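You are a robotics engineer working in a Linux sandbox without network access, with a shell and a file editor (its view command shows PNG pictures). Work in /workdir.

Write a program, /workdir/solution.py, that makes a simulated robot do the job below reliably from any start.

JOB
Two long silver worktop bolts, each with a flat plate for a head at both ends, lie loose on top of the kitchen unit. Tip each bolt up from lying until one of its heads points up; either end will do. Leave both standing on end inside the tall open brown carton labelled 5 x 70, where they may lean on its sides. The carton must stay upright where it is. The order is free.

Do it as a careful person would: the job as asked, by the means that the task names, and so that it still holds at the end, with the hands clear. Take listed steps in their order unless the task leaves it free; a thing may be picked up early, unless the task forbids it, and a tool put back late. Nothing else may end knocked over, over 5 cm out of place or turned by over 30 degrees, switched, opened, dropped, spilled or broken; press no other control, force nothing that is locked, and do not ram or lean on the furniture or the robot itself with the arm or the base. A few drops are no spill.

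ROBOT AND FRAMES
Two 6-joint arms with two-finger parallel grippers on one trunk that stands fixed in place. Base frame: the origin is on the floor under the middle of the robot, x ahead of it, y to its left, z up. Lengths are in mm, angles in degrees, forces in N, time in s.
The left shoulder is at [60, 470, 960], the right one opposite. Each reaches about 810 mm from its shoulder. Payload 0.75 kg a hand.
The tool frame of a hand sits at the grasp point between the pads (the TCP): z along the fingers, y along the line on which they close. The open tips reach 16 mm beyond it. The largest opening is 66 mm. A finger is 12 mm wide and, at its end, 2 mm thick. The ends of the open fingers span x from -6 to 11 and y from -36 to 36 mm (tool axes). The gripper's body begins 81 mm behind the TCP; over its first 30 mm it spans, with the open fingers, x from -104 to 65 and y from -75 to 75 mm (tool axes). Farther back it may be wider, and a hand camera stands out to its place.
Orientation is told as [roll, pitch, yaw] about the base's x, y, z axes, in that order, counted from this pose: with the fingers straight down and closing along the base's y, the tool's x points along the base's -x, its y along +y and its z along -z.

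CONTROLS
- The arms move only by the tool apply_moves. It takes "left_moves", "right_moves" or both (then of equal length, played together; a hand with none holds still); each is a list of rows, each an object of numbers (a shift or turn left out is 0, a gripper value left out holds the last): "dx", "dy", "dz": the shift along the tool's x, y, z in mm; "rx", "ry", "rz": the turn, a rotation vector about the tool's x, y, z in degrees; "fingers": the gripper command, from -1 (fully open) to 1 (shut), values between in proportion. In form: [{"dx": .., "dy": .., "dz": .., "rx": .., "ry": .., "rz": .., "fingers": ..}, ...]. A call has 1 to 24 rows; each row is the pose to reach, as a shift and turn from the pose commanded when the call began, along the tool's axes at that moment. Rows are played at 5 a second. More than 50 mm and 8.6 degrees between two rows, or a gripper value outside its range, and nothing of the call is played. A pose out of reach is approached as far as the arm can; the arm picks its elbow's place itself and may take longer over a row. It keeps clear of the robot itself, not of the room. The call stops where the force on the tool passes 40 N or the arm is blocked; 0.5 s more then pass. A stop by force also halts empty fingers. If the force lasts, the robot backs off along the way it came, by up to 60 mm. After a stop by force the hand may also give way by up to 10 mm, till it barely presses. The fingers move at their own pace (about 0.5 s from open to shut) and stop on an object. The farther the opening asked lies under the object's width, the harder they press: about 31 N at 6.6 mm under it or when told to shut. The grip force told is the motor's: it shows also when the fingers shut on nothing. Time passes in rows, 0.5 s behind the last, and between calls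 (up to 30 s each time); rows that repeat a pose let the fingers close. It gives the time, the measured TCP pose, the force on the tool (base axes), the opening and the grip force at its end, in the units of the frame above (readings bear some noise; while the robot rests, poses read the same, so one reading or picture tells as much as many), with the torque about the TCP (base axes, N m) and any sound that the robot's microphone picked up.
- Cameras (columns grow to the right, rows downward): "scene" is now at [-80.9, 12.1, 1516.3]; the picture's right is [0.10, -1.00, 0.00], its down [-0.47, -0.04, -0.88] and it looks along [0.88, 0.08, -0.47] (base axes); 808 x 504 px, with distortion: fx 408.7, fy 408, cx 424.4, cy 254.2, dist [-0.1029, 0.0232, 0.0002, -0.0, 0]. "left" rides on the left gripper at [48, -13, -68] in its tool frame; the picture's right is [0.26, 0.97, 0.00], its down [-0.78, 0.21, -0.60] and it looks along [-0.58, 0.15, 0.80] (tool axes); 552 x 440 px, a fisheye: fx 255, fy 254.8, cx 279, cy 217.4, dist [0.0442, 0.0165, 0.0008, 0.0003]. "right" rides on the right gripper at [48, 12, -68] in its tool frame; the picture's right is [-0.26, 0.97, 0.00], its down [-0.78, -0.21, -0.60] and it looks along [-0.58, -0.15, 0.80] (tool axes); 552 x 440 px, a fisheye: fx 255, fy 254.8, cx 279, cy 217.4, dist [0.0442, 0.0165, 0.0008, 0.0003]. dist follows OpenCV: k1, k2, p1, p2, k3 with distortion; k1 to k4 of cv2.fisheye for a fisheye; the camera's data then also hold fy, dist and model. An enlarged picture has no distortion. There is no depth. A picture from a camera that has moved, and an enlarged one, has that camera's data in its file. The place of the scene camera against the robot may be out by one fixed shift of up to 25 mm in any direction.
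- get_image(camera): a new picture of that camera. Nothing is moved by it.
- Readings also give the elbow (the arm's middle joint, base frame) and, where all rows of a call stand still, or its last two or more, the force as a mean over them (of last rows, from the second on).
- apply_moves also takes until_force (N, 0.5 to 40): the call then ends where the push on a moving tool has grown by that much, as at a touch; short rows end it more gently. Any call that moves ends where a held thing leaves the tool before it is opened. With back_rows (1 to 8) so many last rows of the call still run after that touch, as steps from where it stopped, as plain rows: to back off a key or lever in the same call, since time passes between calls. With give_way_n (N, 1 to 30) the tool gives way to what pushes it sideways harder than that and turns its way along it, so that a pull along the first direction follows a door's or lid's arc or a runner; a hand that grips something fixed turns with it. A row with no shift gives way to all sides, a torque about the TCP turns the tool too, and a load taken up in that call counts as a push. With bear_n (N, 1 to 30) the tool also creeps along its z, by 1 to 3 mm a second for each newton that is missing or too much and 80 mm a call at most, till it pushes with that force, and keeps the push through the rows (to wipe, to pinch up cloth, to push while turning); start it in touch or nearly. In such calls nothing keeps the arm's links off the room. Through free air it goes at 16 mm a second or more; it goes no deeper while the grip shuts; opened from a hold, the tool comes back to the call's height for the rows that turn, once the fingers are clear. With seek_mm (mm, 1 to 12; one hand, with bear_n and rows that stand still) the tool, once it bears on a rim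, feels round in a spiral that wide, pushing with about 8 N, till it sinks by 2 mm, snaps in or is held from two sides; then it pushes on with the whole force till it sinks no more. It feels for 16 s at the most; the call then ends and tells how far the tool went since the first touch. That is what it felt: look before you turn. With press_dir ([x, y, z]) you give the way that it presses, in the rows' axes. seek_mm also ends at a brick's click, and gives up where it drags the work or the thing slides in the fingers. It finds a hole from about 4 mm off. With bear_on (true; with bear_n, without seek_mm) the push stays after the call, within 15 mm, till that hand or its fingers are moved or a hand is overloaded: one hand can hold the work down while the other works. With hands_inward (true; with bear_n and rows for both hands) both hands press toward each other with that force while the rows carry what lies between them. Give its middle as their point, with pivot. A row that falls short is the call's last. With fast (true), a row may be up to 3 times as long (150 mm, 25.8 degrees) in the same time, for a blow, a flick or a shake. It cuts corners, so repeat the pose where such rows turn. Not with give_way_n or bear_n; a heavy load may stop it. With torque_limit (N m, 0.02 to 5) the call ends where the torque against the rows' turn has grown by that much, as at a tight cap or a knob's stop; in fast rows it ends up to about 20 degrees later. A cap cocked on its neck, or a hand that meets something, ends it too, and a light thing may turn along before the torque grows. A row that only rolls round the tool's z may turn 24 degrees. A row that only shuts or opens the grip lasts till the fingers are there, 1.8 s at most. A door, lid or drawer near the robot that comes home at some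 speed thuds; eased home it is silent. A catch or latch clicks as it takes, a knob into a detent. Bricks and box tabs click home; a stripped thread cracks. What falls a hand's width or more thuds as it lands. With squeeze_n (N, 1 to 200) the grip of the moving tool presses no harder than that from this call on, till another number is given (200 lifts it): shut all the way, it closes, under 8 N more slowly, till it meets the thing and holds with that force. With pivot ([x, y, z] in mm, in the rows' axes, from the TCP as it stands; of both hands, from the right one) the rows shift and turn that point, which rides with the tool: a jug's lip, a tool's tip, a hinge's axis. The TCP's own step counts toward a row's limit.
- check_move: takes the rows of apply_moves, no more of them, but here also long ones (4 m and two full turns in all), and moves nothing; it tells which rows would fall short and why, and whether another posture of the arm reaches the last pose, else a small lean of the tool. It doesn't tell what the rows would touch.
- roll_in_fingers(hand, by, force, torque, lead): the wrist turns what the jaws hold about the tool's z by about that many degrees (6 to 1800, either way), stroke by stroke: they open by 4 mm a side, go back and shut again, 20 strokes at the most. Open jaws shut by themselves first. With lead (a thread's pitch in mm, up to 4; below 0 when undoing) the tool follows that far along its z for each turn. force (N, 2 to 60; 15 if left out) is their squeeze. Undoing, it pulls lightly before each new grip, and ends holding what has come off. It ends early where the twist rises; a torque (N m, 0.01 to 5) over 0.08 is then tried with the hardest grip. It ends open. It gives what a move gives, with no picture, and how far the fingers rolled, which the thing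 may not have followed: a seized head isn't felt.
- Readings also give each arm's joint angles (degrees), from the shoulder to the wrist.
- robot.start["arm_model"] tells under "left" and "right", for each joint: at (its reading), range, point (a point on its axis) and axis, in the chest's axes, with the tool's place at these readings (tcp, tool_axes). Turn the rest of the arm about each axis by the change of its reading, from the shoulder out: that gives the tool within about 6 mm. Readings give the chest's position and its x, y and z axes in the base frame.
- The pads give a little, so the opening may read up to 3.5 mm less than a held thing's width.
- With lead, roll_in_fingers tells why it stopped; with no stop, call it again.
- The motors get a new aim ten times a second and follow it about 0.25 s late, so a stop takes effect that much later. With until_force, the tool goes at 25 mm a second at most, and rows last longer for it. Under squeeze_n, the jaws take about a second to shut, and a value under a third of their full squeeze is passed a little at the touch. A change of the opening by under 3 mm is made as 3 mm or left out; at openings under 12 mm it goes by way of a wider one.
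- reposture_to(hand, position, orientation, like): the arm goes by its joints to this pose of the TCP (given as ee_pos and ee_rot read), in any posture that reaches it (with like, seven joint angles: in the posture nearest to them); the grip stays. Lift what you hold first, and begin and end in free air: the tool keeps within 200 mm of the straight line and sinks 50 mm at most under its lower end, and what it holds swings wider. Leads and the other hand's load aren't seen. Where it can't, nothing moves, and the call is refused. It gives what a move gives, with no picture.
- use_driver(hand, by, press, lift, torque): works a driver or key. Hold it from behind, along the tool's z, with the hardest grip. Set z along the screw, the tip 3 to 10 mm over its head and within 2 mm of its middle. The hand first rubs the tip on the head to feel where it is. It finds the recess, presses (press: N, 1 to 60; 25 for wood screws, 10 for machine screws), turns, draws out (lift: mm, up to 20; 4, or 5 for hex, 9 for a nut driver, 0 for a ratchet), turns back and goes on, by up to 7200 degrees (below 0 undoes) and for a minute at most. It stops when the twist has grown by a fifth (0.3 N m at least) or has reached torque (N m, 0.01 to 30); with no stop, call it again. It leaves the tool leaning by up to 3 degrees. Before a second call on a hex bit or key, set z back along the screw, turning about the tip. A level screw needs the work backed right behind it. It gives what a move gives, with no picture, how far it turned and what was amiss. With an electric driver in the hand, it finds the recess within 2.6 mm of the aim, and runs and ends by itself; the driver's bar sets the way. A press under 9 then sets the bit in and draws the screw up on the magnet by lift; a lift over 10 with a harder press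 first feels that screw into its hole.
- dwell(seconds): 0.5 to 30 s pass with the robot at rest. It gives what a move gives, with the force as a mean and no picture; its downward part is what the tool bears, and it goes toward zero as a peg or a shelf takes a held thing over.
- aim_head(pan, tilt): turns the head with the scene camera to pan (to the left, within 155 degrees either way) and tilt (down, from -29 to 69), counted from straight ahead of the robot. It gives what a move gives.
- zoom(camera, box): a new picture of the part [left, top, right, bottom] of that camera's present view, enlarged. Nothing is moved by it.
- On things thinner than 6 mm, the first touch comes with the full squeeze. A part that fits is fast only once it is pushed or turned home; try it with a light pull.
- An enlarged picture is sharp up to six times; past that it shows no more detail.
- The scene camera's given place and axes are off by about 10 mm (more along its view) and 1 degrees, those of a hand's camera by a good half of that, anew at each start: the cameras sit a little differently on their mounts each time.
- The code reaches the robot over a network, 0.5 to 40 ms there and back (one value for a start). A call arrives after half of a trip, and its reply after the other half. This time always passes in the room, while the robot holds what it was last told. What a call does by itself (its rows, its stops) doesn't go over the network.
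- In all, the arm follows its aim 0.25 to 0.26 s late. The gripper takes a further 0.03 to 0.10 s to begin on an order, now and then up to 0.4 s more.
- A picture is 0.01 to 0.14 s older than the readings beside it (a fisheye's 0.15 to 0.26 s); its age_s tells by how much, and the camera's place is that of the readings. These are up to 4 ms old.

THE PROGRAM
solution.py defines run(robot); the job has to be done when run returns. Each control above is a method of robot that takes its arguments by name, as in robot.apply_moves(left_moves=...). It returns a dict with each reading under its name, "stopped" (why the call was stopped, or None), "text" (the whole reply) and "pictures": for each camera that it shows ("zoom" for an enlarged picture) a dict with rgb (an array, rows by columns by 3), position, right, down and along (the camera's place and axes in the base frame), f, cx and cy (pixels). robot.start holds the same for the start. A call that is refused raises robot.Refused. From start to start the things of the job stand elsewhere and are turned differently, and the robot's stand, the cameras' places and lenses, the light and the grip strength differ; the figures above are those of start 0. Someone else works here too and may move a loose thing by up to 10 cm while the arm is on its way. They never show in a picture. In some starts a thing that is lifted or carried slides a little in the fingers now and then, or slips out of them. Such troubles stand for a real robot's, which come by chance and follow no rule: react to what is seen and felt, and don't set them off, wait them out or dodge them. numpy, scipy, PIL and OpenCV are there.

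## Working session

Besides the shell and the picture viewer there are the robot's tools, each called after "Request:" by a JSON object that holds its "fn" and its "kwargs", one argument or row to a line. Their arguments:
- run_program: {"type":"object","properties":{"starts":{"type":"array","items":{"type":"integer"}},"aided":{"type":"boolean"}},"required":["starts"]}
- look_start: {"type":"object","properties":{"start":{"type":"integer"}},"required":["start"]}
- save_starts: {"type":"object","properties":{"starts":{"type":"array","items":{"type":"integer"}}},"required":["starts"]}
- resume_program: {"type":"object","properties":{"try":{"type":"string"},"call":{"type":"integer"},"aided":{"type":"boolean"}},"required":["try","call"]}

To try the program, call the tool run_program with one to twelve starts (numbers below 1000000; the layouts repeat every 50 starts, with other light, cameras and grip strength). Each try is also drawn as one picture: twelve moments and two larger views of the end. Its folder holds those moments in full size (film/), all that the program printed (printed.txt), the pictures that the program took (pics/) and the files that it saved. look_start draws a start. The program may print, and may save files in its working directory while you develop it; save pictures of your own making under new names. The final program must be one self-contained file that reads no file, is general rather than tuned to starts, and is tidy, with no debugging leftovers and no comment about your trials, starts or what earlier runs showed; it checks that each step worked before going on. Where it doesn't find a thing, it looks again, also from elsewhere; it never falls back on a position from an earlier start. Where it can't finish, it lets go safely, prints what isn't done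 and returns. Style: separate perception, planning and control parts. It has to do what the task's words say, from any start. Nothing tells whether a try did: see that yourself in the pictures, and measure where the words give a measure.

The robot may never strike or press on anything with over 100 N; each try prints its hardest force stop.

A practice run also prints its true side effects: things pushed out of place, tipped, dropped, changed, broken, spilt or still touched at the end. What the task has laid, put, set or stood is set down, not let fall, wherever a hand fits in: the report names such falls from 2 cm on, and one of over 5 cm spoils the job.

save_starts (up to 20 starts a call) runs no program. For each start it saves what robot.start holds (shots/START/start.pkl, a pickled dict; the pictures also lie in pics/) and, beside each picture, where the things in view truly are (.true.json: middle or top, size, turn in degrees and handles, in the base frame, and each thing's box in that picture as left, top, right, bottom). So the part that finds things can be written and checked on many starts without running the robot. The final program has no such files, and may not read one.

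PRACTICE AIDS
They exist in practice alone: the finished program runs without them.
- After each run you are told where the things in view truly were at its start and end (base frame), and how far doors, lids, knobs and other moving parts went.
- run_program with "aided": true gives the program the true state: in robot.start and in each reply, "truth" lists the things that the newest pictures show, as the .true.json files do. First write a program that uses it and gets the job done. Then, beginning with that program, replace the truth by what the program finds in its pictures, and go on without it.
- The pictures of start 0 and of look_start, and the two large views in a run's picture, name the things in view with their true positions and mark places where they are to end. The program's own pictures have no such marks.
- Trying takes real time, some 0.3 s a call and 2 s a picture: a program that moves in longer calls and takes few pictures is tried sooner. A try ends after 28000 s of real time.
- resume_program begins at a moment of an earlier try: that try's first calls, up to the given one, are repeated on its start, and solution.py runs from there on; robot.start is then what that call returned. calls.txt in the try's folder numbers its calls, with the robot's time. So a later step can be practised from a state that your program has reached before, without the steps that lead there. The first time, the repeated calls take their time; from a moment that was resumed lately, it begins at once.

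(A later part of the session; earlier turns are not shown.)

```bash
cd /workdir; cat src/e_planning.py
```

```text
# ======================================================================================
# Planning
# ======================================================================================

Pick = namedtuple("Pick", "worth arm bolt end grip")
Placing = namedtuple("Placing", "worth sight side beside above inside down away bolt")
Handover = namedtuple("Handover", "worth bolt grip")

BEST_LEAN = 25.0        # of a hand that takes a stub, outward along the bolt
TIP_HEIGHT = 3.0        # of the fingertips' corner over the surface that a stub lies on
SLANTS = np.array([0, 0.15, 0.3, 0.45])     # of a bolt as it enters the carton
TIPPED = np.array([0.055, 0.08, 0])         # and as it is set down, toward a corner
WALL_ROOM = 6.5         # between the upper plate of a bolt that is set down and the walls
ROUTE_ROOM = 35.0
AMPLE_REACH = 7.0       # degrees that the joints keep in hand for corrections over the carton


def stub_grip(end, lean=BEST_LEAN, swing=0.0, roll=0.0):
    """The hand's pose in the bolt's frame for a pinch on the stub beyond one plate.

    The hand leans outward with its camera toward the rod. Held so, a bolt can be stood on the
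    carton's floor with the fingers still above the rim.
    """
    outward = end * X
    axes = rot(lean * np.cross(Z, outward)) @ np.column_stack([-outward, np.cross(Z, outward), -Z])
    length, low, high = FINGER[0][:3]
    corners = np.array([[low, 0, length], [high, 0, length]]) @ axes.T
    skew = GRIP_OPENING / 2 * abs(np.sin(np.radians(swing)))     # keeps both tips off the plate
    position = ((STUB + skew - corners[1] @ outward) * outward
                + (TIP_HEIGHT - PLATE_HALF[2] - corners[0, 2]) * Z)
    pinch = make_pose(stub_middle(end))
    turn = make_pose(axes=rot(roll * X) @ rot(swing * Z))
    return pinch @ turn @ inv(pinch) @ make_pose(position, axes)


def way_in(bolt, end, grip):
    """The hand's poses on its way to a grip: three to look from, and the grip itself."""
    hand = bolt @ grip
    outward = end * bolt[:3, 0]
    up = unit((hand[:3, 2] @ outward) * outward - hand[:3, 2])
    steps = np.array([[110, -25], [45, 14], [18, 9], [0, 0]])
    return moved(hand, steps @ [up, outward])


def way_off(bolt, end, grip):
    """The pose of a hand that has let go of a stub and drawn back from it."""
    hand = bolt @ grip
    return moved(hand, 30 * end * bolt[:3, 0] - 40 * hand[:3, 2])


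def way_up(bolt, grip, shift=np.zeros(3), swing=0.0):
    """The hand's poses as it lifts a bolt, which it shifts and swings round while still low."""
    shares = np.array([[0], [0.5], [1], [1]])
    return moved(bolt, np.outer([12, 21, 30, 70], Z) + shares * shift, shares * swing * Z) @ grip


def clearance(shape, poses, things):
    """How far a shape, at each of its poses, stays from things (pairs of shape and pose)."""
    least = np.full(poses.shape[:-2], 500.0)
    for other, place in things:
        between = inv(place) @ poses
        least = np.minimum(least, other.distance(carry(between, shape.corners)).min(-1))
        least = np.minimum(least, shape.distance(carry(inv(between), other.wire)).min(-1))
    return least


def pointing(bolts, way):
    """The poses of bolts, turned end for end where their x is against this way."""
    return np.where((bolts[..., :3, 0] @ way)[..., None, None] > 0, bolts, end_for_end(bolts))


def lowest(shape, poses):
    return carry(poses, shape.corners)[..., 2].min(-1)


def ease(value, least, ample):
    """0 where a value is ample, -1 where it is just enough, and no good at all below that."""
    share = np.minimum((value - least) / (ample - least), 1)
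    return np.where(share < 0, -np.inf, -(1 - share) ** 2)


def reach_ease(arm, paths, least):
    """How easily an arm follows each path (poses along the last axis) without a flip."""
    joints = arm.joints_for(paths)
    smooth = np.abs(np.diff(joints, axis=-2)).max((-1, -2)) < 70
    return ease(np.where(smooth, arm.model.margin(joints).min(-1), -1), least, 18)


def hanging_hand(held, end, foot, up, back):
    """Poses of a hand, come from the side back, whose bolt stands on foot and points along up."""
    top = end * held[:3, 0]
    behind = unit(top[2] * top - Z)
    back, up = np.broadcast_arrays(unit(back - (back * up).sum(-1, keepdims=True) * up), up)
    axes = np.stack([back, np.cross(up, back), up], -1) @ [behind, np.cross(top, behind), top]
    return make_pose(foot - axes @ (held[:3, 3] - BOLT_HALF * top), axes)


class Planner:
    """Chooses grips, meeting places and ways, given what is known of the things on the unit."""

    def __init__(self, arms):
        self.arms = arms
        self.carton, self.head_eyes = None, None
        self.lying, self.standing = [], []
        self.middle = None      # how far ahead the unit's narrow top is, going by the things on it
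        self.jams = []          # where a bolt would not go down

    @property
    def table(self):
        return self.carton[2, 3]

    def other(self, arm):
        return next(other for other in self.arms if other is not arm)

    def things(self, but=None):
        bolts = [(BOLT, pose) for pose in self.lying + self.standing if pose is not but]
        return [(CARTON, self.carton)] + bolts

    def next_pick(self, tried):
        """The best way to take up one of the lying bolts, shunning what failed before."""
        picks, onward = [], {}
        for bolt, arm, end in itertools.product(self.lying, self.arms, (1, -1)):
            flat = np.degrees(np.arctan2(-bolt[2, 1], bolt[2, 2]))
            ways = grid((25, 20, 15), (0, -9, 9), (0, -7, 7))       # lean, swing and roll
            grips = [stub_grip(end, *way) for way in ways + [0, 0, flat]]
            paths = np.array([[*way_in(bolt, end, g), *way_up(bolt, g)] for g in grips])
            things = self.things(but=bolt)
            worth = (reach_ease(arm, paths, 4) + ease(clearance(HAND, paths, things).min(-1), 8, 35)
                     + ease(clearance(OPEN_HAND, paths[:, 0], things), 20, 50)
                     - np.abs(ways - [BEST_LEAN, 0, 0]) @ [0.03, 0.04, 0.06])
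            for index in np.flatnonzero(np.isfinite(worth)):
                key = (arm.side, end, ways[index, 0])
                if key not in onward:
                    onward[key] = self.onward_worth(arm, inv(stub_grip(end, key[2])), end)
                pick = Pick(0, arm, bolt, end, grips[index])
                again = sum(np.less(gap(bolt @ pick.grip, pose), (15, 4)).all() for pose in tried)
                picks.append(pick._replace(worth=worth[index] + onward[key] - 0.3 * again))
        return max(picks, key=lambda pick: pick.worth, default=None)

    def lift(self, arm, bolt, grip):
        """The way up with a bolt, which keeps it over the narrow top as far as reach allows.

        It is brought to the top's middle and in line with it, and back from a carton that is near.
        """
        aside, askew = self.middle - bolt[0, 3], 90 - heading(bolt[:3, 0]) % 180
        back = np.sign(bolt[1, 3] - self.carton[1, 3])
        ways = grid((0, 0.5, 1), (0, 0.5, 1), (0, 0.3, 0.6, 0.9))
        paths = np.array([way_up(bolt, grip, np.array([a * aside, b * 25 * back, 0]), c * askew)
                          for a, b, c in ways])
        bolts, things = paths @ inv(grip), self.things()
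        room = np.minimum(clearance(HAND, paths, things), clearance(BOLT, bolts, things))
        least = min(6, room[0].min() - 1)
        outmost = np.abs(carry(bolts[:, -1], BOLT.corners)[..., 0] - self.middle).max(1)
        worth = (reach_ease(arm, paths, 3) - np.maximum(outmost, 28) / 12 - 0.12 * ways.sum(1)
                 + ease(room.min(1), least, 20) + ease(room[:, -1], least, 40))
        return paths[worth.argmax()]

    def onward_worth(self, arm, held, end):
        """What the best way on is worth, once a bolt is held so."""
        return max(self.placing(arm, held, end).worth, self.worth_by_other(arm, end), -9)

    def worth_by_other(self, arm, end):
        """What it is worth to pass the bolt to the other hand and let that place it."""
        return self.placing(self.other(arm), inv(stub_grip(-end)), -end).worth - 1.0

    def room_to_walls(self, bolts):
        """How far those parts of bolts that are down in the carton stay from its walls."""
        corners = carry(inv(self.carton) @ bolts, BOLT.corners)
        walls = (CARTON_HALF - CARD - np.abs(corners[..., :2])).min(-1)
        return np.where(corners[..., 2] < CARTON_HEIGHT + 8, walls, 500).min(-1)

    def room_to_standing(self, bolts):
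        """How far sinking bolts stay from a standing one, whose plates they cannot get under."""
        return clearance(LEDGES, pointing(bolts, -Z),
                         [(LEDGES, pointing(pose, Z)) for pose in self.standing])

    def placing(self, arm, held, end, least=AMPLE_REACH, side=None):
        """The best way into the carton for a held bolt, from any side or from near this one.

        The bolt goes in where the mouth is freest, leaning toward the hand if the reach needs
        it, and is set down tipped a little toward a corner, where it then comes to rest.
        """
        best = Placing(-np.inf, *[None] * 8)
        for side in np.arange(0, 360, 10.0) if side is None else side + np.arange(-20, 21, 10.0):
            back = level(side)

            def hand(foot, up):
                return hanging_hand(held, end, carry(self.carton, foot.reshape(-1, 3)).reshape(
                    foot.shape), unit(up @ self.carton[:3, :3].T), back)

            if arm.model.margin(arm.joints_for(hand(CARD * Z, Z))) < -25:
                continue
            spot = self.freest_spot(hand, held)
            for foot, up, worth in self.resting_places(hand, back, held):
                paths = self.ways_down(hand, back, spot, foot, up)
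                worth = (worth + reach_ease(arm, paths, least) - 0.6 * SLANTS
                         - 0.3 * (angle_between(back, -X) < 25))
                if worth.max() <= best.worth:
                    continue
                sight = np.median(self.sight(arm, paths[:, :2], held, self.head_eyes), -1).min(1)
                worth += self.room_ease(paths, held) - np.maximum(0.7 - sight, 0)
                if worth.max() > best.worth:
                    path = paths[worth.argmax()]
                    best = Placing(worth.max(), sight[worth.argmax()], side, path[0], path[1],
                                   path[2:4], path[4:7], path[7:], path[6] @ held)
        return best

    def sight(self, arm, hands, held, eyes):
        """For each pose of a hand and each eye: the share of the held bolt that the eye sees."""
        rod = carry(hands @ held, np.outer(np.linspace(-0.93, 0.93, 15), BOLT_HALF * X))
        rod, eyes = np.broadcast_arrays(rod[..., None, :, :], eyes[:, None])
        hidden = np.zeros(rod.shape[:-1], bool)
        for shape, pose in arm.body(hands) + [(CARTON, self.carton)]:
            back = inv(pose)[..., None, :, :]
            hidden |= shape.hides(carry(back, rod), carry(back, eyes), 3)
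        return 1 - hidden.mean(-1)

    def freest_spot(self, hand, held):
        """Where in the mouth the lower plate has the most room (the carton's frame)."""
        spots = grid(range(-21, 22, 7), range(-14, 15, 7), [110])
        bolts = hand(spots + np.linspace(-12, 24, 7)[:, None, None] * Z, Z) @ held
        room = np.minimum(self.room_to_walls(bolts), self.room_to_standing(bolts)).min(0)
        return spots[np.argmax(room - 0.02 * np.hypot(*spots.T[:2]))] * [1, 1, 0]

    def resting_places(self, hand, back, held):
        """For places by the long walls: a foot, as low as the rim lets it go, a rod, and a worth.

        The first bolt goes to a corner, well tipped so that it stays there, and at best with its
        plates across the carton. That leaves the most room for the second, which takes whatever
        place is free.
        """
        half = np.abs((inv(self.carton) @ hand(0 * Z, Z) @ held)[:3, :3]) @ PLATE_HALF
        if self.standing:
            choices, crowding = grid((-1, -0.5, 0, 0.5, 1), (-1, 1), (0.6, 0, -0.4), (0, 0.09)), 0
        else:
            choices, crowding = grid((-1, 1), (-1, 1), [1], [0]), 0.035 * (half[0] - PLATE_HALF[2])
        for x, y, tip, slant in choices:
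            place = np.array([x, y, 0])
            tipped = tip * TIPPED * place
            foot = place * (np.r_[CARTON_HALF - CARD, 0] - half - WALL_ROOM) - 135 * tipped
            feet = foot + np.outer(CARD + np.arange(0, 13, 1.5), Z)
            up = Z + tipped + slant * back @ self.carton[:3, :3]
            free = clearance(HAND, hand(feet, up), self.things()) > 1.5
            if free.any():
                yield feet[free.argmax()], up, 0.2 * (tip - 1) - 0.06 * free.argmax() - crowding

    def ways_down(self, hand, back, spot, foot, up):
        """For each slant: the hand beside, above and in the carton, down, up and away again.

        It rises before it draws back, or its fingers would drag the bolt's top along.
        """
        slanted = Z + SLANTS[:, None, None] * (back @ self.carton[:3, :3])
        feet = spot + (CARTON_HEIGHT - 15) * Z + np.array([[42], [8], [-25]]) * slanted
        entry = hand(feet, slanted)
        shares = np.array([[1], [2], [3]]) / 3
        down = hand(feet[:, 2:] + shares * (foot - feet[:, 2:]), slanted + shares * (up - slanted))
        return np.concatenate([moved(entry[:, :1], 85 * back + 8 * Z), entry, down,
                               moved(down[:, 2:], np.array([16 * Z, 45 * back + 36 * Z]))], 1)

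    def farther_in(self, plan, rise):
        """A plan's end anew: up by rise, a little away from the near walls, and down again."""
        corner = np.sign(carry(inv(self.carton), plan.bolt[None, :3, 3])[0]) * [1, 1, 0]
        inward = -4 * self.carton[:3, :3] @ corner
        down = moved(plan.down[-1], np.array([rise * Z, rise * Z + inward, inward]))
        return plan._replace(down=down, away=moved(plan.away, inward))

    def room_ease(self, paths, held):
        """How easily the hand and its bolt pass the carton and a bolt that stands in it."""
        bolts = paths[:, 1:7] @ held
        walls = self.room_to_walls(bolts)
        hand = clearance(HAND, np.delete(paths, 6, 1), self.things()).min(1)
        flap = clearance(HAND, paths, [(FLAP, self.carton)]).min(1)
        worth = (ease(walls[:, :3].min(1), -2, 10) + ease(walls[:, 3:].min(1), -4, 4)
                 + ease(hand, 3, 12) + ease(flap, 3, 15))
        if self.standing and np.isfinite(worth).any():
            steps = np.linspace(bolts[:, :-1], bolts[:, 1:], 7)     # thin plates slip between few
            worth += 3 * ease(self.room_to_standing(steps).min((0, 2)), -9, 8)
        return worth - sum(gap(bolts[0, -1], jam)[0] < 10 for jam in self.jams)

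    def handover(self, giver, held, end):
        """Where to hold a bolt, low over the unit, so that the other hand can take its far end."""
        taker, grip = self.other(giver), stub_grip(-end)
        toward_giver = 90 * np.sign(giver.model.shoulder[1])
        places = grid((-90, -45, 0), range(-150, 151, 50), (90, 150, 210, 270))
        places += [self.carton[0, 3], 0, self.table]
        turns = [rot((toward_giver + 90 - 90 * end + yaw) * Z) @ rot(tilt * Y)
                 for yaw in (-30, 0, 30) for tilt in (-15, 0, 15)]
        axes = np.array([rot(-roll * np.sign(turn[1, 0]) * turn[:, 0]) @ turn
                         for turn in turns for roll in (0, 25, 50, 75)])
        bolts = make_pose(places[:, None], axes).reshape(-1, 4, 4)
        taking = bolts[:, None] @ way_in(np.eye(4), -end, grip)
        giving = bolts[:, None] @ np.array([inv(held), way_off(np.eye(4), end, inv(held))])
        worth = (reach_ease(taker, taking, 5) + reach_ease(giver, giving, 5)
                 + (bolts[:, 0, 3] - self.carton[0, 3]) / 150 - (bolts[:, 2, 3] - self.table) / 400)
        order = np.argsort(-worth)[:400]
        hands = np.concatenate([taking[order], giving[order]], 1)
        room = np.minimum(self.room_for(HAND, hands).min(1), self.room_for(BOLT, bolts[order]))
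        worth = worth[order] + ease(room, 30, 60)
        return Handover(worth.max(), bolts[order[worth.argmax()]], grip)

    def laying(self, arm, held, end, places):
        """The hand's way down with a bolt, however it hangs, to where a bolt has lain; or None.

        The bolt's free end touches first, and the hand then sinks in an arc round that end.
        """
        best, things = (-np.inf, None), self.things()
        ways = grid((0, 180), (0, -9, 9), (0, -20, 20), (25, 20, 15, 30))
        for place, (turn, askew, along, lean) in itertools.product(places, ways):
            bolt = make_pose(np.r_[place[:2, 3], self.table + PLATE_HALF[1]] + along * place[:3, 0],
                             rot((heading(place[:3, 0]) + turn + askew) * Z))
            hand, outward = bolt @ stub_grip(end, lean), end * bolt[:3, 0]
            droop = end * (hand @ held)[2, 0]
            sag = np.arcsin(np.clip(droop, 0, 1)) * np.linspace(1, 0, 6)
            arc = moved(hand, 1.8 * BOLT_HALF * np.c_[np.sin(sag), np.cos(sag) - 1] @ [Z, outward])
            path = np.vstack([moved(arc[:1], 50 * Z), arc, moved(arc[-1:], 70 * Z + 20 * outward)])
            worth = (reach_ease(arm, path, 2) - abs(along) / 100 - abs(askew) / 50
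                     - abs(droop) + 4 * min(droop, 0))
            if worth > best[0]:
                room = min(clearance(HAND, path, things).min(), clearance(BOLT, bolt, things))
                best = max(best, (worth + ease(room, 10, 35), path), key=lambda way: way[0])
        return best[1]

    def lookout(self, arm, lens, tried):
        """The pose from which a hand's camera best sees into the carton, and what it is worth.

        Standpoints near those that were tried count for less.
        """
        spots = np.array([far * unit(level(side) * slope + Z) for far in (160, 210, 260)
                          for slope in (0.15, 0.4, 0.8) for side in range(0, 360, 30)])
        eyes = carry(self.carton, spots + CARTON_HEIGHT * Z)
        x, y, z = spots.T
        worth = (-np.hypot(x, y + 20) / z - z / 400 - 0.5 * (y > 0.12 * z)
                 - sum(np.linalg.norm(eyes - eye, axis=1) < 45 for eye in tried))
        rim = box_corners([*-CARTON_HALF, 100], [*CARTON_HALF, CARTON_HEIGHT])
        return self.camera_pose(arm, lens, eyes, worth, carry(self.carton, rim))

    def watch_post(self, arm, lens, held, plan):
        """The pose from which a hand's camera best sees the other hand put its bolt in."""
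        placer = self.other(arm)
        hands = np.array([plan.beside, plan.above, plan.down[-1], plan.away[-1]])
        spots = np.array([far * level(side) + rise * Z for far in (240, 320, 400, 480)
                          for rise in (190, 260, 330) for side in range(0, 360, 15)])
        eyes = self.carton[:3, 3] + spots
        worth = (ease(self.sight(placer, hands[:2], held, eyes).min(0), 0.45, 0.85)
                 - np.linalg.norm(spots, axis=1) / 600)
        plates = carry(hands[:2] @ held, BOLT.corners[:16:4])
        scene = np.vstack([carry(self.carton, MOUTH.corners), *plates])
        bodies = [part for hand in hands for part in placer.body(hand)]
        return self.camera_pose(arm, lens, eyes, worth, scene, bodies)

    def camera_pose(self, arm, lens, eyes, worths, target, bodies=()):
        """The best pose of a hand that has its camera at one of these eyes, with target in view.

        The lens is the camera's view in the tool frame. Bodies are given a wide berth.
        """
        toward = heading(self.carton[:3, 3] - arm.model.shoulder)
        angles = grid(toward + np.arange(-30, 31, 30), (110, 130, 150), range(-150, 151, 30))
        axes = Rotation.from_euler("ZYZ", angles, degrees=True).as_matrix()
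        poses = make_pose(eyes[:, None] - axes @ lens.eye, axes).reshape(-1, 4, 4)
        joints = arm.joints_for(poses)
        worth = (worths.repeat(len(axes)) + ease(arm.model.margin(joints), 5, 15)
                 - np.abs(joints - arm.aim).max(1) / 600)
        poses, worth = poses[np.argsort(-worth)[:6000]], -np.sort(-worth)[:6000]
        local = carry(inv(poses), target)
        seen = lens.inside(lens.project(local), 35) & lens.unblocked(local)
        worth += ease(seen.mean(1), 0.7, 1)
        poses, worth = poses[np.argsort(-worth)[:400]], -np.sort(-worth)[:400]
        worth += (ease(self.room_for(OPEN_HAND, poses), 25, 45)
                  + ease(clearance(OPEN_HAND, poses, bodies), 50, 90))
        return worth.max(), poses[worth.argmax()]

    def room_for(self, shape, poses, more=()):
        """How far a shape stays from the known things, some more, and the unit's top."""
        return np.minimum(clearance(shape, poses, self.things() + list(more)),
                          lowest(shape, poses) - self.table + 15)

    def route(self, arm, goal, held=None, more=()):
        """Joint angles to pass through on the way to goal, clear of the things and the unit."""
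        more = [*self.other(arm).body(), *more]
        detours = grid((0, -20, 20), (0, -15, -30, -45), (0, -20, 20), [0], (0, -35), [0])
        best = -np.inf, None
        for detour in sorted(detours, key=np.linalg.norm):
            stations = arm.aim + np.outer([0, 0.2, 0.8, 1], goal - arm.aim)
            stations[1:3] = np.clip(stations[1:3] + detour, arm.model.low + 3, arm.model.high - 3)
            path = np.vstack([np.linspace(a, b, 14) for a, b in zip(stations, stations[1:])])
            forearms, hands = (moved(link, arm.shift) for link in arm.model.links(path))
            rooms = [self.room_for(OPEN_HAND if held is None else HAND, hands, more),
                     clearance(FOREARM, forearms, [(CARTON, self.carton)]) - 10,
                     *([] if held is None else [self.room_for(BOLT, hands @ held, more)])]
            spare = min((room - min(ROUTE_ROOM, room[0] - 2, room[-1] - 2)).min() for room in rooms)
            spare = min(spare, arm.model.margin(path[1:-1]).min() + 3)
            if spare > best[0]:
                best = spare, stations[1:]
            if spare >= 0:
                break
        if best[0] < -15:
            raise Setback(f"the {arm.side} arm has no clear way")
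        return best[1]
```

```bash
cd /workdir; cat src/f_control.py; cat src/a_geometry.py
```

```text
# ======================================================================================
# Control
# ======================================================================================

TOOL_DOWN = np.diag([-1.0, 1.0, -1.0])
JOINT_FRICTION = np.array([0.17, 0.9, 0.5, 0.25, 0.25, 0.25])   # the lead that gets a joint going
JOINT_SAG = np.array([0.0, -0.7, 0.15, 0.0, 0.0, 0.0])          # the lead that bears its weight


class Arm:
    """One soft arm. Its pose is what it reads, put right by what the cameras last saw."""

    def __init__(self, robot, side):
        self.robot, self.side = robot, side
        self.model = Kinematics(robot.start, side)
        self.shift, self.twist = np.zeros(3), np.zeros(3)
        self.trim = np.zeros(6)
        self.fingers = -1.0
        self.note(robot.start)
        self.command, self.aim, self.home = self.reading, self.joints, self.joints

    def note(self, reply):
        """Take the arm's readings from a reply of the robot."""
        axes = Rotation.from_euler("xyz", reply[f"{self.side}_ee_rot"], degrees=True).as_matrix()
        self.reading = make_pose(reply[f"{self.side}_ee_pos"], axes @ TOOL_DOWN)
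        self.opening = reply[f"{self.side}_grip_width"]

    @property
    def joints(self):
        return self.model.joints(self.reading)

    @property
    def pose(self):
        return moved(self.reading, self.shift, self.twist)

    def correct(self, pose):
        """Take it that the hand truly is at this pose."""
        self.shift, self.twist = np.split(offset(pose, self.reading), 2)

    def joints_for(self, poses):
        return self.model.joints(moved(poses, -self.shift, -self.twist))

    def body(self, poses=None):
        """The hand and the forearm (pairs of shape and pose): now, or with the hand at poses."""
        hand, poses = (hand_shape(self.opening), self.pose) if poses is None else (HAND, poses)
        forearms = self.model.links(self.joints_for(poses))[0]
        return [(hand, poses), (FOREARM, moved(forearms, self.shift))]

    def play(self, commands):
        """Send command poses as rows, split so that none is too long."""
        poses = []
        for last, pose in zip([self.command] + commands, commands):
            parts = int(max(np.divide(gap(pose, last), (48, 8.3)))) + 1
            poses += [blend(last, pose, (k + 1) / parts) for k in range(parts)]
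        for first in range(0, len(poses), 24):
            steps = inv(self.command) @ np.array(poses[first:first + 24])
            rows = [dict(zip(("dx", "dy", "dz", "rx", "ry", "rz", "fingers"),
                             map(float, (*step[:3, 3], *rotvec(step[:3, :3]), self.fingers))))
                    for step in steps]
            reply = self.robot.apply_moves(**{f"{self.side}_moves": rows})
            self.note(reply)
            if reply["stopped"] or "out of reach" in reply["text"]:
                print("   t", reply["clock"], self.reading[:3, 3], "" if reply["stopped"] else [l for l in reply["text"].splitlines() if "reach" in l]) #DBG
                self.command, self.aim = self.reading, self.joints
                why = reply["stopped"] or "out of reach"
                raise Setback(f"the {self.side} arm stopped short: {why}")
            self.command = poses[first + len(rows) - 1]

    def follow(self, path):
        """Run through joint angles. Each joint's command leads by its friction on the way."""
        leads, lead = [], np.zeros(6)
        for step in np.diff([self.aim, *path], axis=0):
            lead = np.clip(lead + 8 * step, -JOINT_FRICTION, JOINT_FRICTION)
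            leads.append(lead)
        self.aim = path[-1]
        joints = np.vstack([np.add(path, leads), self.aim + lead, self.aim + lead, self.aim])
        self.play(list(self.model.pose(joints + self.trim + JOINT_SAG)))
        LOG.append((self.side, path, self.trim.copy(), lead, self.joints)) #DBG

    def swing(self, stations):
        """Go through these joint angles, all joints moving evenly from one to the next."""
        shares = np.linspace(0, 1, 100)[:, None]
        path = np.vstack([a + shares * (b - a) for a, b in zip([self.aim, *stations], stations)])
        poses = self.model.pose(path)
        efforts = [max(np.divide(gap(a, b), (28, 7))) for a, b in zip(poses, poses[1:])]
        done = np.cumsum([0] + efforts)
        marks = np.linspace(0, done[-1], int(done[-1]) + 2)[1:-1]
        self.follow([*path[np.searchsorted(done, marks)], path[-1]])

    def glide(self, *poses, step=15.0):
        """Go in straight lines through these poses, by so many millimetres a row."""
        path, start = [], moved(self.model.pose(self.aim), self.shift, self.twist)
        for pose in poses:
            rows = int(max(np.divide(gap(pose, start), (step, step / 3)))) + 1
            path += [blend(start, pose, (k + 1) / rows) for k in range(rows)]
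            start = pose
        path = self.joints_for(np.array(path))
        if np.abs(np.diff([self.aim, *path], axis=0)).max() > 60:
            raise Setback(f"the {self.side} wrist would have to flip")
        self.follow(path)

    def is_there(self, within):
        return np.less(gap(self.reading, self.model.pose(self.aim)), (within, 1.5)).all()

    def settle(self, within=1.5):
        """Trim the command till the arm reads what it aims at. A trim that fails is forgotten."""
        trim = self.trim
        for _ in range(3):
            if self.is_there(within):
                break
            goal, self.aim = self.aim, self.joints
            self.trim = self.trim + 0.5 * (goal - self.aim)
            self.follow([goal])
        if not self.is_there(3):
            self.trim = trim

    def relax(self):
        """Stop pressing on whatever the hand has met."""
        self.aim = self.joints
        self.follow([self.aim])

    def set_down(self, pose):
        """Go down to a pose without pressing there. True if the hand is stopped on the way."""
        try:
            self.glide(pose, step=6)
        except Setback:
            return True
        self.relax()
        return False

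    def open_on_the_way(self, opening):
        """Set the opening that the fingers take during the next move."""
        self.fingers = 1 - 2 * opening / FULL_OPENING

    def grip(self, opening):
        """Open or shut the fingers where the hand is."""
        self.open_on_the_way(opening)
        self.play([self.command] * 4)

    @property
    def pinches(self):
        """Whether the shut fingers have a rod between them."""
        return self.fingers > 0.9 and ROD_RADIUS < self.opening < 3 * ROD_RADIUS
"""Stand two worktop bolts on end in an open carton.

Parts: geometry, perception (edge models fitted to pictures), planning (grips, reach and
clearance), control (the soft arms) and the job itself. Lengths are in mm, angles in degrees,
and a pose is a 4 x 4 matrix.
"""
import itertools
from collections import namedtuple

import cv2
import numpy as np
from numpy.lib.stride_tricks import sliding_window_view
from scipy.ndimage import binary_opening, gaussian_filter1d
from scipy.spatial import ConvexHull
from scipy.spatial.transform import Rotation


class Setback(Exception):
    """A step did not work out."""


# ======================================================================================
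# Geometry
# ======================================================================================

X, Y, Z = np.eye(3)


def unit(v):
    v = np.asarray(v, float)
    return v / np.maximum(np.linalg.norm(v, axis=-1, keepdims=True), 1e-9)


def grid(*values):
    """Every combination of the given values, one to a row."""
    return np.array(list(itertools.product(*values)), float)


def rot(vector):
    """The rotation matrix (or matrices) of a rotation vector in degrees."""
    turns = Rotation.from_rotvec(np.reshape(vector, (-1, 3)), degrees=True)
    return turns.as_matrix().reshape(np.shape(vector) + (3,))


def rotvec(matrix):
    return Rotation.from_matrix(matrix).as_rotvec(degrees=True)


def make_pose(position=(0, 0, 0), axes=np.eye(3)):
    position, axes = np.asarray(position, float), np.asarray(axes, float)
    pose = np.zeros(np.broadcast_shapes(position.shape[:-1], axes.shape[:-2]) + (4, 4))
    pose[..., :3, :3], pose[..., :3, 3], pose[..., 3, 3] = axes, position, 1
    return pose


def inv(pose):
    back = np.swapaxes(pose[..., :3, :3], -1, -2)
    return make_pose(-(back @ pose[..., :3, 3:])[..., 0], back)


def carry(pose, points):
    """Points of a pose's own frame, in the frame that the pose is given in."""
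    return points @ np.swapaxes(pose[..., :3, :3], -1, -2) + pose[..., None, :3, 3]


def moved(pose, shift=(0, 0, 0), turn=(0, 0, 0)):
    """A pose shifted, and turned about its own origin, along the outer axes."""
    return make_pose(pose[..., :3, 3] + shift, rot(turn) @ pose[..., :3, :3])


def offset(pose, start):
    """The shift and turn (six numbers) that take start to pose."""
    return np.r_[pose[:3, 3] - start[:3, 3], rotvec(pose[:3, :3] @ start[:3, :3].T)]


def gap(pose, start):
    """The distance and the angle between two poses."""
    step = offset(pose, start)
    return np.linalg.norm(step[:3]), np.linalg.norm(step[3:])


def blend(start, end, share):
    step = share * offset(end, start)
    return moved(start, step[:3], step[3:])


def heading(vector):
    return np.degrees(np.arctan2(vector[1], vector[0]))


def level(angle):
    """The level unit vector (or vectors) with this heading."""
    angle = np.radians(angle)
    return np.stack([np.cos(angle), np.sin(angle), 0 * angle], -1)


def upright(pose):
    return make_pose(pose[:3, 3], rot(heading(pose[:3, 0]) * Z))


def angle_between(a, b):
    return np.degrees(np.arccos(np.clip(unit(a) @ unit(b), -1, 1)))


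class Kinematics:
    """Closed-form model of one arm, measured from the robot's own description of it.

    Joints: waist, shoulder, elbow, forearm roll, wrist pitch, wrist roll. The elbow is up and
    the wrist pitch is positive, which is the posture that the arm starts in.
    """

    def __init__(self, start, side):
        model = start["arm_model"][side]
        points = np.array(model["point"])
        upper = points[3] - points[1]
        self.shoulder = points[1] + start["chest position"]
        self.upper = np.linalg.norm(upper)
        self.fore = np.linalg.norm(points[5] - points[3])
        self.hand = np.linalg.norm(model["tcp"] - points[5])
        self.bend = np.degrees(np.arctan2(upper[0], upper[2])) - model["at"][1]
        self.low, self.high = np.delete(np.array(model["range"], float), 2, 0).T

    def joints(self, poses):
        axes = poses[..., :3, :3]
        wrist = poses[..., :3, 3] - self.hand * axes[..., 2] - self.shoulder
        far = np.linalg.norm(wrist, axis=-1)
        a, b = self.upper, self.fore
        waist = np.arctan2(wrist[..., 1], wrist[..., 0])
        slope = np.arctan2(np.hypot(wrist[..., 0], wrist[..., 1]), wrist[..., 2])
        upper = slope - np.arccos(np.clip((a * a + far * far - b * b) / (2 * a * far), -1, 1))
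        fore = slope + np.arccos(np.clip((b * b + far * far - a * a) / (2 * b * far), -1, 1))
        forearm = Rotation.from_euler("ZY", np.stack([waist, fore], -1).reshape(-1, 2))
        m = np.swapaxes(forearm.as_matrix().reshape(axes.shape), -1, -2) @ axes
        q = np.degrees(np.stack([waist, upper, fore - upper,
                                 np.arctan2(m[..., 1, 2], m[..., 0, 2]),
                                 np.arccos(np.clip(m[..., 2, 2], -1, 1)),
                                 np.arctan2(m[..., 2, 1], -m[..., 2, 0])], -1))
        return q + self.bend * np.array([0, -1, 1, 0, 0, 0])

    def links(self, q):
        """The poses of the forearm (at the wrist) and of the tool at these joint angles."""
        q = np.asarray(q, float)
        waist = rot(q[..., 0:1] * Z)
        forearm = waist @ rot((q[..., 1:2] + q[..., 2:3]) * Y) @ rot(q[..., 3:4] * Z)
        axes = forearm @ rot(q[..., 4:5] * Y) @ rot(q[..., 5:6] * Z)
        elbow = self.shoulder + self.upper * (waist @ rot((q[..., 1:2] + self.bend) * Y))[..., 2]
        wrist = elbow + self.fore * forearm[..., 2]
        return make_pose(wrist, forearm), make_pose(wrist + self.hand * axes[..., 2], axes)

    def pose(self, q):
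        return self.links(q)[1]

    def margin(self, q):
        """Degrees left to a joint's end, to a straight wrist or (2 mm each) to full stretch."""
        low = np.maximum(self.low, [-180, -180, -180, -180, 8, -180])
        stretch = (self.upper + self.fore) * (1 - np.cos(np.radians(q[..., 2] - self.bend) / 2))
        return np.minimum(np.minimum(q - low, self.high - q).min(-1), stretch / 2 - 1)
```

```bash
cd /workdir; ls runs | tail -30; grep -n -i -B6 -A3 'flip' runs/028_start211/log.txt | cut -c1-220 | head -90
```

```text
026_start169
026_start171
026_start172
026_start175
026_start177
026_start179
027_start153
027_start159
027_start200
027_start201
027_start202
027_start203
027_start204
027_start205
027_start206
027_start207
027_start208
027_start209
028_start210
028_start211
028_start212
028_start213
028_start214
028_start215
028_start216
028_start217
028_start218
028_start219
028_start220
028_start221
105-#63 c169 t263 register 0.86 n183 
106-   shown [80, 115, 123]
107-#64 c169 t263 stereo 0.78 n360 [-5.3 -1.9  0.2 -1.7 -1.2  0.8]
108-   vs truth: centre [1.2 1.  0.6] tilt 64.5 115
109-slide [-0. -0.  0.]
110-placing -1.68 sight 0.8 side 110.0 foot [[-11.3   9.9   6. ]] up [ 11.6 -10.9 134.1]
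111:Setback: the left wrist would have to flip.
112-#65 c171 t268 carton again 0.86 n183 [-0.1  0.1  0.1 -0.1  0.2  0. ]
113-deliver left -2.49 -4.19
114-#66 c174 t275 in hand 0.71 n154 [-0.2 -0.1  0.2 -0.8 -0.1 -0.3]
--
118-#69 c180 t281 register 0.87 n183 
119-   shown [84, 114, 124]
120-#70 c180 t281 stereo 0.83 n331 [ 2.5 -1.7  1.4 -1.5 -1.   1. ]
121-   vs truth: centre [0.5 0.9 0.9] tilt 64.8 115
122-slide [-0. -0.  0.]
123-placing -1.66 sight 0.8 side 110.0 foot [[-11.3   9.9   6. ]] up [ 11.6 -10.9 134.1]
124:Setback: the left wrist would have to flip.
125-#71 c182 t288 carton again 0.87 n183 [ 0.1 -0.  -0.  -0.1  0.2 -0. ]
126-deliver left -2.37 -4.19
127-#72 c184 t288 in hand 0.71 n154 [-0.2 -0.1  0.1 -0.9 -0.1 -0.4]
--
136-#78 c196 t307 register 0.78 n151 
137-   shown [82, 114, 122, 160]
138-#79 c196 t307 stereo 0.78 n482 [ 2.8 -1.5  1.  -1.4 -0.9  0.9]
139-   vs truth: centre [0.4 0.2 1.1] tilt 64.8 115
140-slide [-0. -0.  0.]
141-placing -1.66 sight 0.8 side 110.0 foot [[-11.3   9.9   6. ]] up [ 11.6 -10.9 134.1]
142:Setback: the left wrist would have to flip.
143-#80 c198 t314 carton again 0.87 n183 [-0.2  0.1  0.1 -0.1  0.2  0. ]
144-deliver left -2.23 -4.07
145-#81 c201 t322 in hand 0.81 n155 [-1.5  0.7  3.4 -2.9 -3.4 -0.3]
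--
154-#87 c213 t337 register 0.78 n150 
155-   shown [81, 115, 122, 155]
156-#88 c213 t337 stereo 0.75 n483 [ 2.6 -1.5  0.5 -1.3 -0.8  1.2]
157-   vs truth: centre [0.4 0.4 0.9] tilt 64.9 115
158-slide [-0. -0.  0.]
159-placing -1.68 sight 0.8 side 110.0 foot [[-11.3   9.9   6. ]] up [ 11.6 -10.9 134.1]
160:Setback: the left wrist would have to flip.
161-#89 c215 t343 carton again 0.87 n183 [ 0.2 -0.  -0.3 -0.1  0.2 -0. ]
162-deliver left -2.07 -4.09
163-Setback: the bolt had to be laid down again.
```

```bash
cd /workdir; sed -n 85,200p runs/028_start211/log.txt | cut -c1-200; cat dev/t55.py; cat dev/debug.py
```

```text
#51 c132 t184 standing 0.64 n156 
    support 60 foot 0.8
   vs truth: centre [ 1.2  1.3 -0.3] tilt 79.6 97
#52 c135 t195 carton again 0.88 n183 [ 0.1  0.  -0.2 -0.1  0.2 -0. ]
#53 c137 t197 lying 0.77 n177 
pick left 1 -3.34 [-6.2 -9.4  9.6]
#54 c140 t222 before hand 0.69 n330 [-5.6  2.2  0.5 -0.6  0.1 -0.1]
#55 c142 t225 still lying 0.78 n177 
#56 c145 t228 before hand 0.72 n188 [ 2.2 -0.9  0.   0.  -0.2 -0.3]
#57 c151 t234 before hand 0.70 n185 [ 0.1  0.  -0.6 -0.2 -0.5  0. ]
#58 c155 t238 before hand 0.76 n190 [ 0.  -0.3  0.6  0.  -0.4  0.1]
pinch miss: out, up, aside [ 0.5 -1.6  1. ] 
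opening 4.7
#59 c159 t244 in hand 0.76 n154 [  1.9 -11.6   1.2  -1.8  -0.5 -10.5]
held [  0.8   2.   -0.1 -11.9  -9.4   0.6]
deliver left -2.37 -4.2
#60 c163 t256 in hand 0.74 n154 [-0.4  0.2  0.8 -1.3 -0.1 -0.4]
held [  0.7   2.2   0.5 -13.3  -9.3   0.7]
#61 c169 t263 register 0.82 n179 
#62 c169 t263 register 0.87 n179 
#63 c169 t263 register 0.86 n183 
   shown [80, 115, 123]
#64 c169 t263 stereo 0.78 n360 [-5.3 -1.9  0.2 -1.7 -1.2  0.8]
   vs truth: centre [1.2 1.  0.6] tilt 64.5 115
slide [-0. -0.  0.]
placing -1.68 sight 0.8 side 110.0 foot [[-11.3   9.9   6. ]] up [ 11.6 -10.9 134.1]
Setback: the left wrist would have to flip.
#65 c171 t268 carton again 0.86 n183 [-0.1  0.1  0.1 -0.1  0.2  0. ]
deliver left -2.49 -4.19
#66 c174 t275 in hand 0.71 n154 [-0.2 -0.1  0.2 -0.8 -0.1 -0.3]
held [  0.8   2.   -0.1 -12.8  -9.3   0.6]
#67 c180 t281 register 0.81 n179 
#68 c180 t281 register 0.87 n179 
#69 c180 t281 register 0.87 n183 
   shown [84, 114, 124]
#70 c180 t281 stereo 0.83 n331 [ 2.5 -1.7  1.4 -1.5 -1.   1. ]
   vs truth: centre [0.5 0.9 0.9] tilt 64.8 115
slide [-0. -0.  0.]
placing -1.66 sight 0.8 side 110.0 foot [[-11.3   9.9   6. ]] up [ 11.6 -10.9 134.1]
Setback: the left wrist would have to flip.
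#71 c182 t288 carton again 0.87 n183 [ 0.1 -0.  -0.  -0.1  0.2 -0. ]
deliver left -2.37 -4.19
#72 c184 t288 in hand 0.71 n154 [-0.2 -0.1  0.1 -0.9 -0.1 -0.4]
held [  0.6   2.1  -0.1 -12.9  -9.4   0.6]
watch post -0.75 [ 375.8 -388.4 1156.6]
#73 c187 t298 carton before hand 0.80 n293 [15.6 -5.8  0.6  1.2  1.3 -1.5]
#74 c189 t298 in hand 0.70 n154 [-0.2 -0.   0.2 -0.9 -0.1 -0.3]
held [  0.7   2.1  -0.1 -12.9  -9.3   0.6]
#75 c196 t307 register 0.81 n179 
#76 c196 t307 register 0.86 n179 
#77 c196 t307 register 0.87 n183 
#78 c196 t307 register 0.78 n151 
   shown [82, 114, 122, 160]
#79 c196 t307 stereo 0.78 n482 [ 2.8 -1.5  1.  -1.4 -0.9  0.9]
   vs truth: centre [0.4 0.2 1.1] tilt 64.8 115
slide [-0. -0.  0.]
placing -1.66 sight 0.8 side 110.0 foot [[-11.3   9.9   6. ]] up [ 11.6 -10.9 134.1]
Setback: the left wrist would have to flip.
#80 c198 t314 carton again 0.87 n183 [-0.2  0.1  0.1 -0.1  0.2  0. ]
deliver left -2.23 -4.07
#81 c201 t322 in hand 0.81 n155 [-1.5  0.7  3.4 -2.9 -3.4 -0.3]
held [  1.    2.3  -1.3 -14.8  -6.    1. ]
watch post -0.76 [ 375.6 -388.4 1156.7]
#82 c204 t328 carton before hand 0.80 n290 [ 7.4 -3.9  0.8  1.   1.6 -1.4]
#83 c206 t328 in hand 0.72 n154 [-0.2 -0.   0.1 -1.3 -0.1 -0.4]
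held [  0.7   2.1  -0.3 -13.3  -9.3   0.7]
#84 c213 t337 register 0.80 n179 
#85 c213 t337 register 0.88 n179 
#86 c213 t337 register 0.87 n183 
#87 c213 t337 register 0.78 n150 
   shown [81, 115, 122, 155]
#88 c213 t337 stereo 0.75 n483 [ 2.6 -1.5  0.5 -1.3 -0.8  1.2]
   vs truth: centre [0.4 0.4 0.9] tilt 64.9 115
slide [-0. -0.  0.]
placing -1.68 sight 0.8 side 110.0 foot [[-11.3   9.9   6. ]] up [ 11.6 -10.9 134.1]
Setback: the left wrist would have to flip.
#89 c215 t343 carton again 0.87 n183 [ 0.2 -0.  -0.3 -0.1  0.2 -0. ]
deliver left -2.07 -4.09
Setback: the bolt had to be laid down again.
#90 c225 t374 carton again 0.87 n183 [-0.  -0.1  0.  -0.1  0.2 -0. ]
#91 c229 t378 lying 0.76 n179 
pick left 1 -4.18 [-6.2 -9.4  9.6]
#92 c232 t396 before hand 0.68 n328 [-2.4 12.8 -0.8 -0.7 -0.4  0.1]
#93 c234 t399 still lying 0.77 n179 
#94 c237 t402 before hand 0.71 n192 [ 0.5 -1.2  1.   0.2 -0.  -0.3]
#95 c240 t404 before hand 0.72 n185 [ 1.   0.4  0.2 -0.1 -1.2  0.1]
#96 c244 t408 before hand 0.71 n187 [-1.4 -0.2  1.9  0.1 -0.3  0.2]
pinch miss: out, up, aside [ 0.  -0.2  1.1] 
opening 4.7
#97 c248 t413 in hand 0.73 n154 [  2.9 -10.7   0.4  -0.5  -0.4  -9.4]
held [ 0.5  1.9  0.1 -9.9 -9.5  1.2]
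deliver left -2.34 -4.14
#98 c252 t425 in hand 0.72 n152 [ 2.9 -0.2  1.9 -4.7 -0.  -1.6]
held [  3.8   2.9   1.  -14.9  -9.4   1.3]
#99 c258 t432 register 0.82 n180 
#100 c258 t432 register 0.87 n179 
#101 c258 t432 register 0.87 n183 
   shown [82, 113, 122]
#102 c258 t432 stereo 0.80 n381 [-4.9 -4.2 -3.1 -3.3  0.7  5.2]
   vs truth: centre [0.4 1.  0.5] tilt 64.4 115
slide [-0.6  0.1  1. ]
placing -1.57 sight 0.6 side 130.0 foot [[-9.7 -0.6  6. ]] up [  9.6  -9.2 134.3]
#103 c266 t446 in hand 0.75 n147 [ 3.1 -0.8  0.7 -5.  -0.1 -2. ]
held [  3.8   3.   -0.4 -16.3  -9.1   1.1]
#104 c272 t452 register 0.82 n141 
#105 c272 t452 register 0.82 n179 
#106 c272 t452 register 0.79 n155 
   shown [40, 126, 110]
#107 c272 t452 stereo 0.80 n281 [ 1.  -1.2  0.7 -0.3  0.  -0.5]
   vs truth: centre [0.9 0.  0.6] tilt 65.6 114
   foot miss [0.1 0.  1.3]
#108 c279 t463 register 0.83 n121 
#109 c279 t463 register 0.84 n153 
#110 c279 t463 register 0.85 n142 
   shown [44, 102, 105]
#111 c279 t463 stereo 0.74 n243 [-0.3  0.3 -2.1  0.3  0.2  0. ]
"""planner state at the first peek of a run: worths for the second bolt"""
from t10 import *
run=sys.argv[1]; s=int(run.split('start')[1])%50
arms,P=setup(s); N=notes(run)
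k=[i for i,x in enumerate(N) if x['tag']=='standing'][0]
C=upright([x for x in N[:k] if x['tag'].startswith('carton') and x['tag']!='carton before hand'][-1]['pose']); B=N[k]['pose']
sh=P.carton[:3,3]-C[:3,3]; P.carton=moved(C,sh); B=moved(B,sh); foot=lowest(BOLT,B)-P.table; B=moved(B,(CARD-foot)*Z); P.standing=[B]; P.lying=[]
L=inv(P.carton)@B; print('first',carry(L,np.outer([55,-62],X)),'plate dir',heading(L[:3,1])%180)
for A in arms:
    for end in (1,-1):
        held=inv(stub_grip(end)); t=time.time(); pl=P.placing(A,held,end)
        if pl.worth==-np.inf: print(A.side,end,'none'); continue
        L=inv(P.carton)@pl.bolt; foot=L[:3,3]-75*end*L[:3,0]
        print(A.side,end,f'{pl.worth:.2f} side{pl.side} foot{foot} up{135*end*L[:3,0]} room{P.room_to_walls(pl.inside@held).min():.0f}/{P.room_to_standing(np.linspace(np.vstack([[pl.above],pl.inside,pl.down[:-1]])@held,np.vstack([pl.inside,pl.down])@held,7)).min():.0f} {time.time()-t:.1f}s')

import pickle, time
np.set_printoptions(precision=1,suppress=True,linewidth=170)
LOG=[]; NOTES=[]; SETBACKS=[]; STATE={}
class Spy:
    def __init__(s,robot): s.r=robot; s.start=robot.start; s.Refused=robot.Refused; STATE['n']=0; STATE['truth']=robot.start.get('truth'); STATE['spy']=s; STATE['clock']=0
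    def __getattr__(s,name):
        def call(**kw):
            r=getattr(s.r,name)(**kw); STATE['n']+=1
            if r.get('truth'): STATE['truth']=r['truth']
            if 'clock' in r: STATE['clock']=r['clock']
            return r
        return call
def pack(v): return dict(jpg=cv2.imencode('.png',v.rgb)[1],pose=v.pose.copy(),focal=v.focal,centre=v.centre,lens=v.lens,fisheye=v.fisheye,blockers=[(sh.solids,p,g) for sh,p,g in v.blockers])
def note(tag,fit,views,shape,prior=None):
    print(f"#{len(NOTES)} c{STATE['n']} t{STATE['clock']:.0f} {tag}",'none' if not fit else f'{fit.score:.2f} n{fit.count}',offset(fit.pose,prior) if fit and prior is not None else '')
    NOTES.append(dict(tag=tag,pose=fit and fit.pose,score=fit and fit.score,prior=prior,views=[pack(v) for v in views],shape='BOLT' if shape is BOLT else 'CARTON',truth=STATE['truth']))
def truth_check(carton,pose):
    th=STATE['truth']
    if not th: return
    c=[t for t in th if 'box' in t['name']]; bs=[t for t in th if 'bolt' in t['name']]
    if not c or not bs: return
    c=c[0]; R=rot(c['yaw']*Z); C=make_pose(np.array([*c['centre'][:2],945.])-4*R[:,1],R); P=C@inv(carton)@pose
    b=min(bs,key=lambda t:np.linalg.norm(t['centre']-P[:3,3]))
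    print('   vs truth: centre',P[:3,3]-b['centre'],'tilt',round(np.degrees(np.arcsin(abs(P[2,0]))),1),b['tilt'])
def dump(robot): pickle.dump(dict(notes=NOTES,log=LOG,truth=robot.start.get('truth')),open('data.pkl','wb'))
import builtins
LOGF=[]
def print(*a):
    if not LOGF: LOGF.append(open('log.txt','w',buffering=1))
    builtins.print(*a,file=LOGF[0])
    if str(a[0]).startswith(('Setback','Both','Not done')): builtins.print(f"t{STATE['clock']:.0f}",str(a[0])[:110])
```

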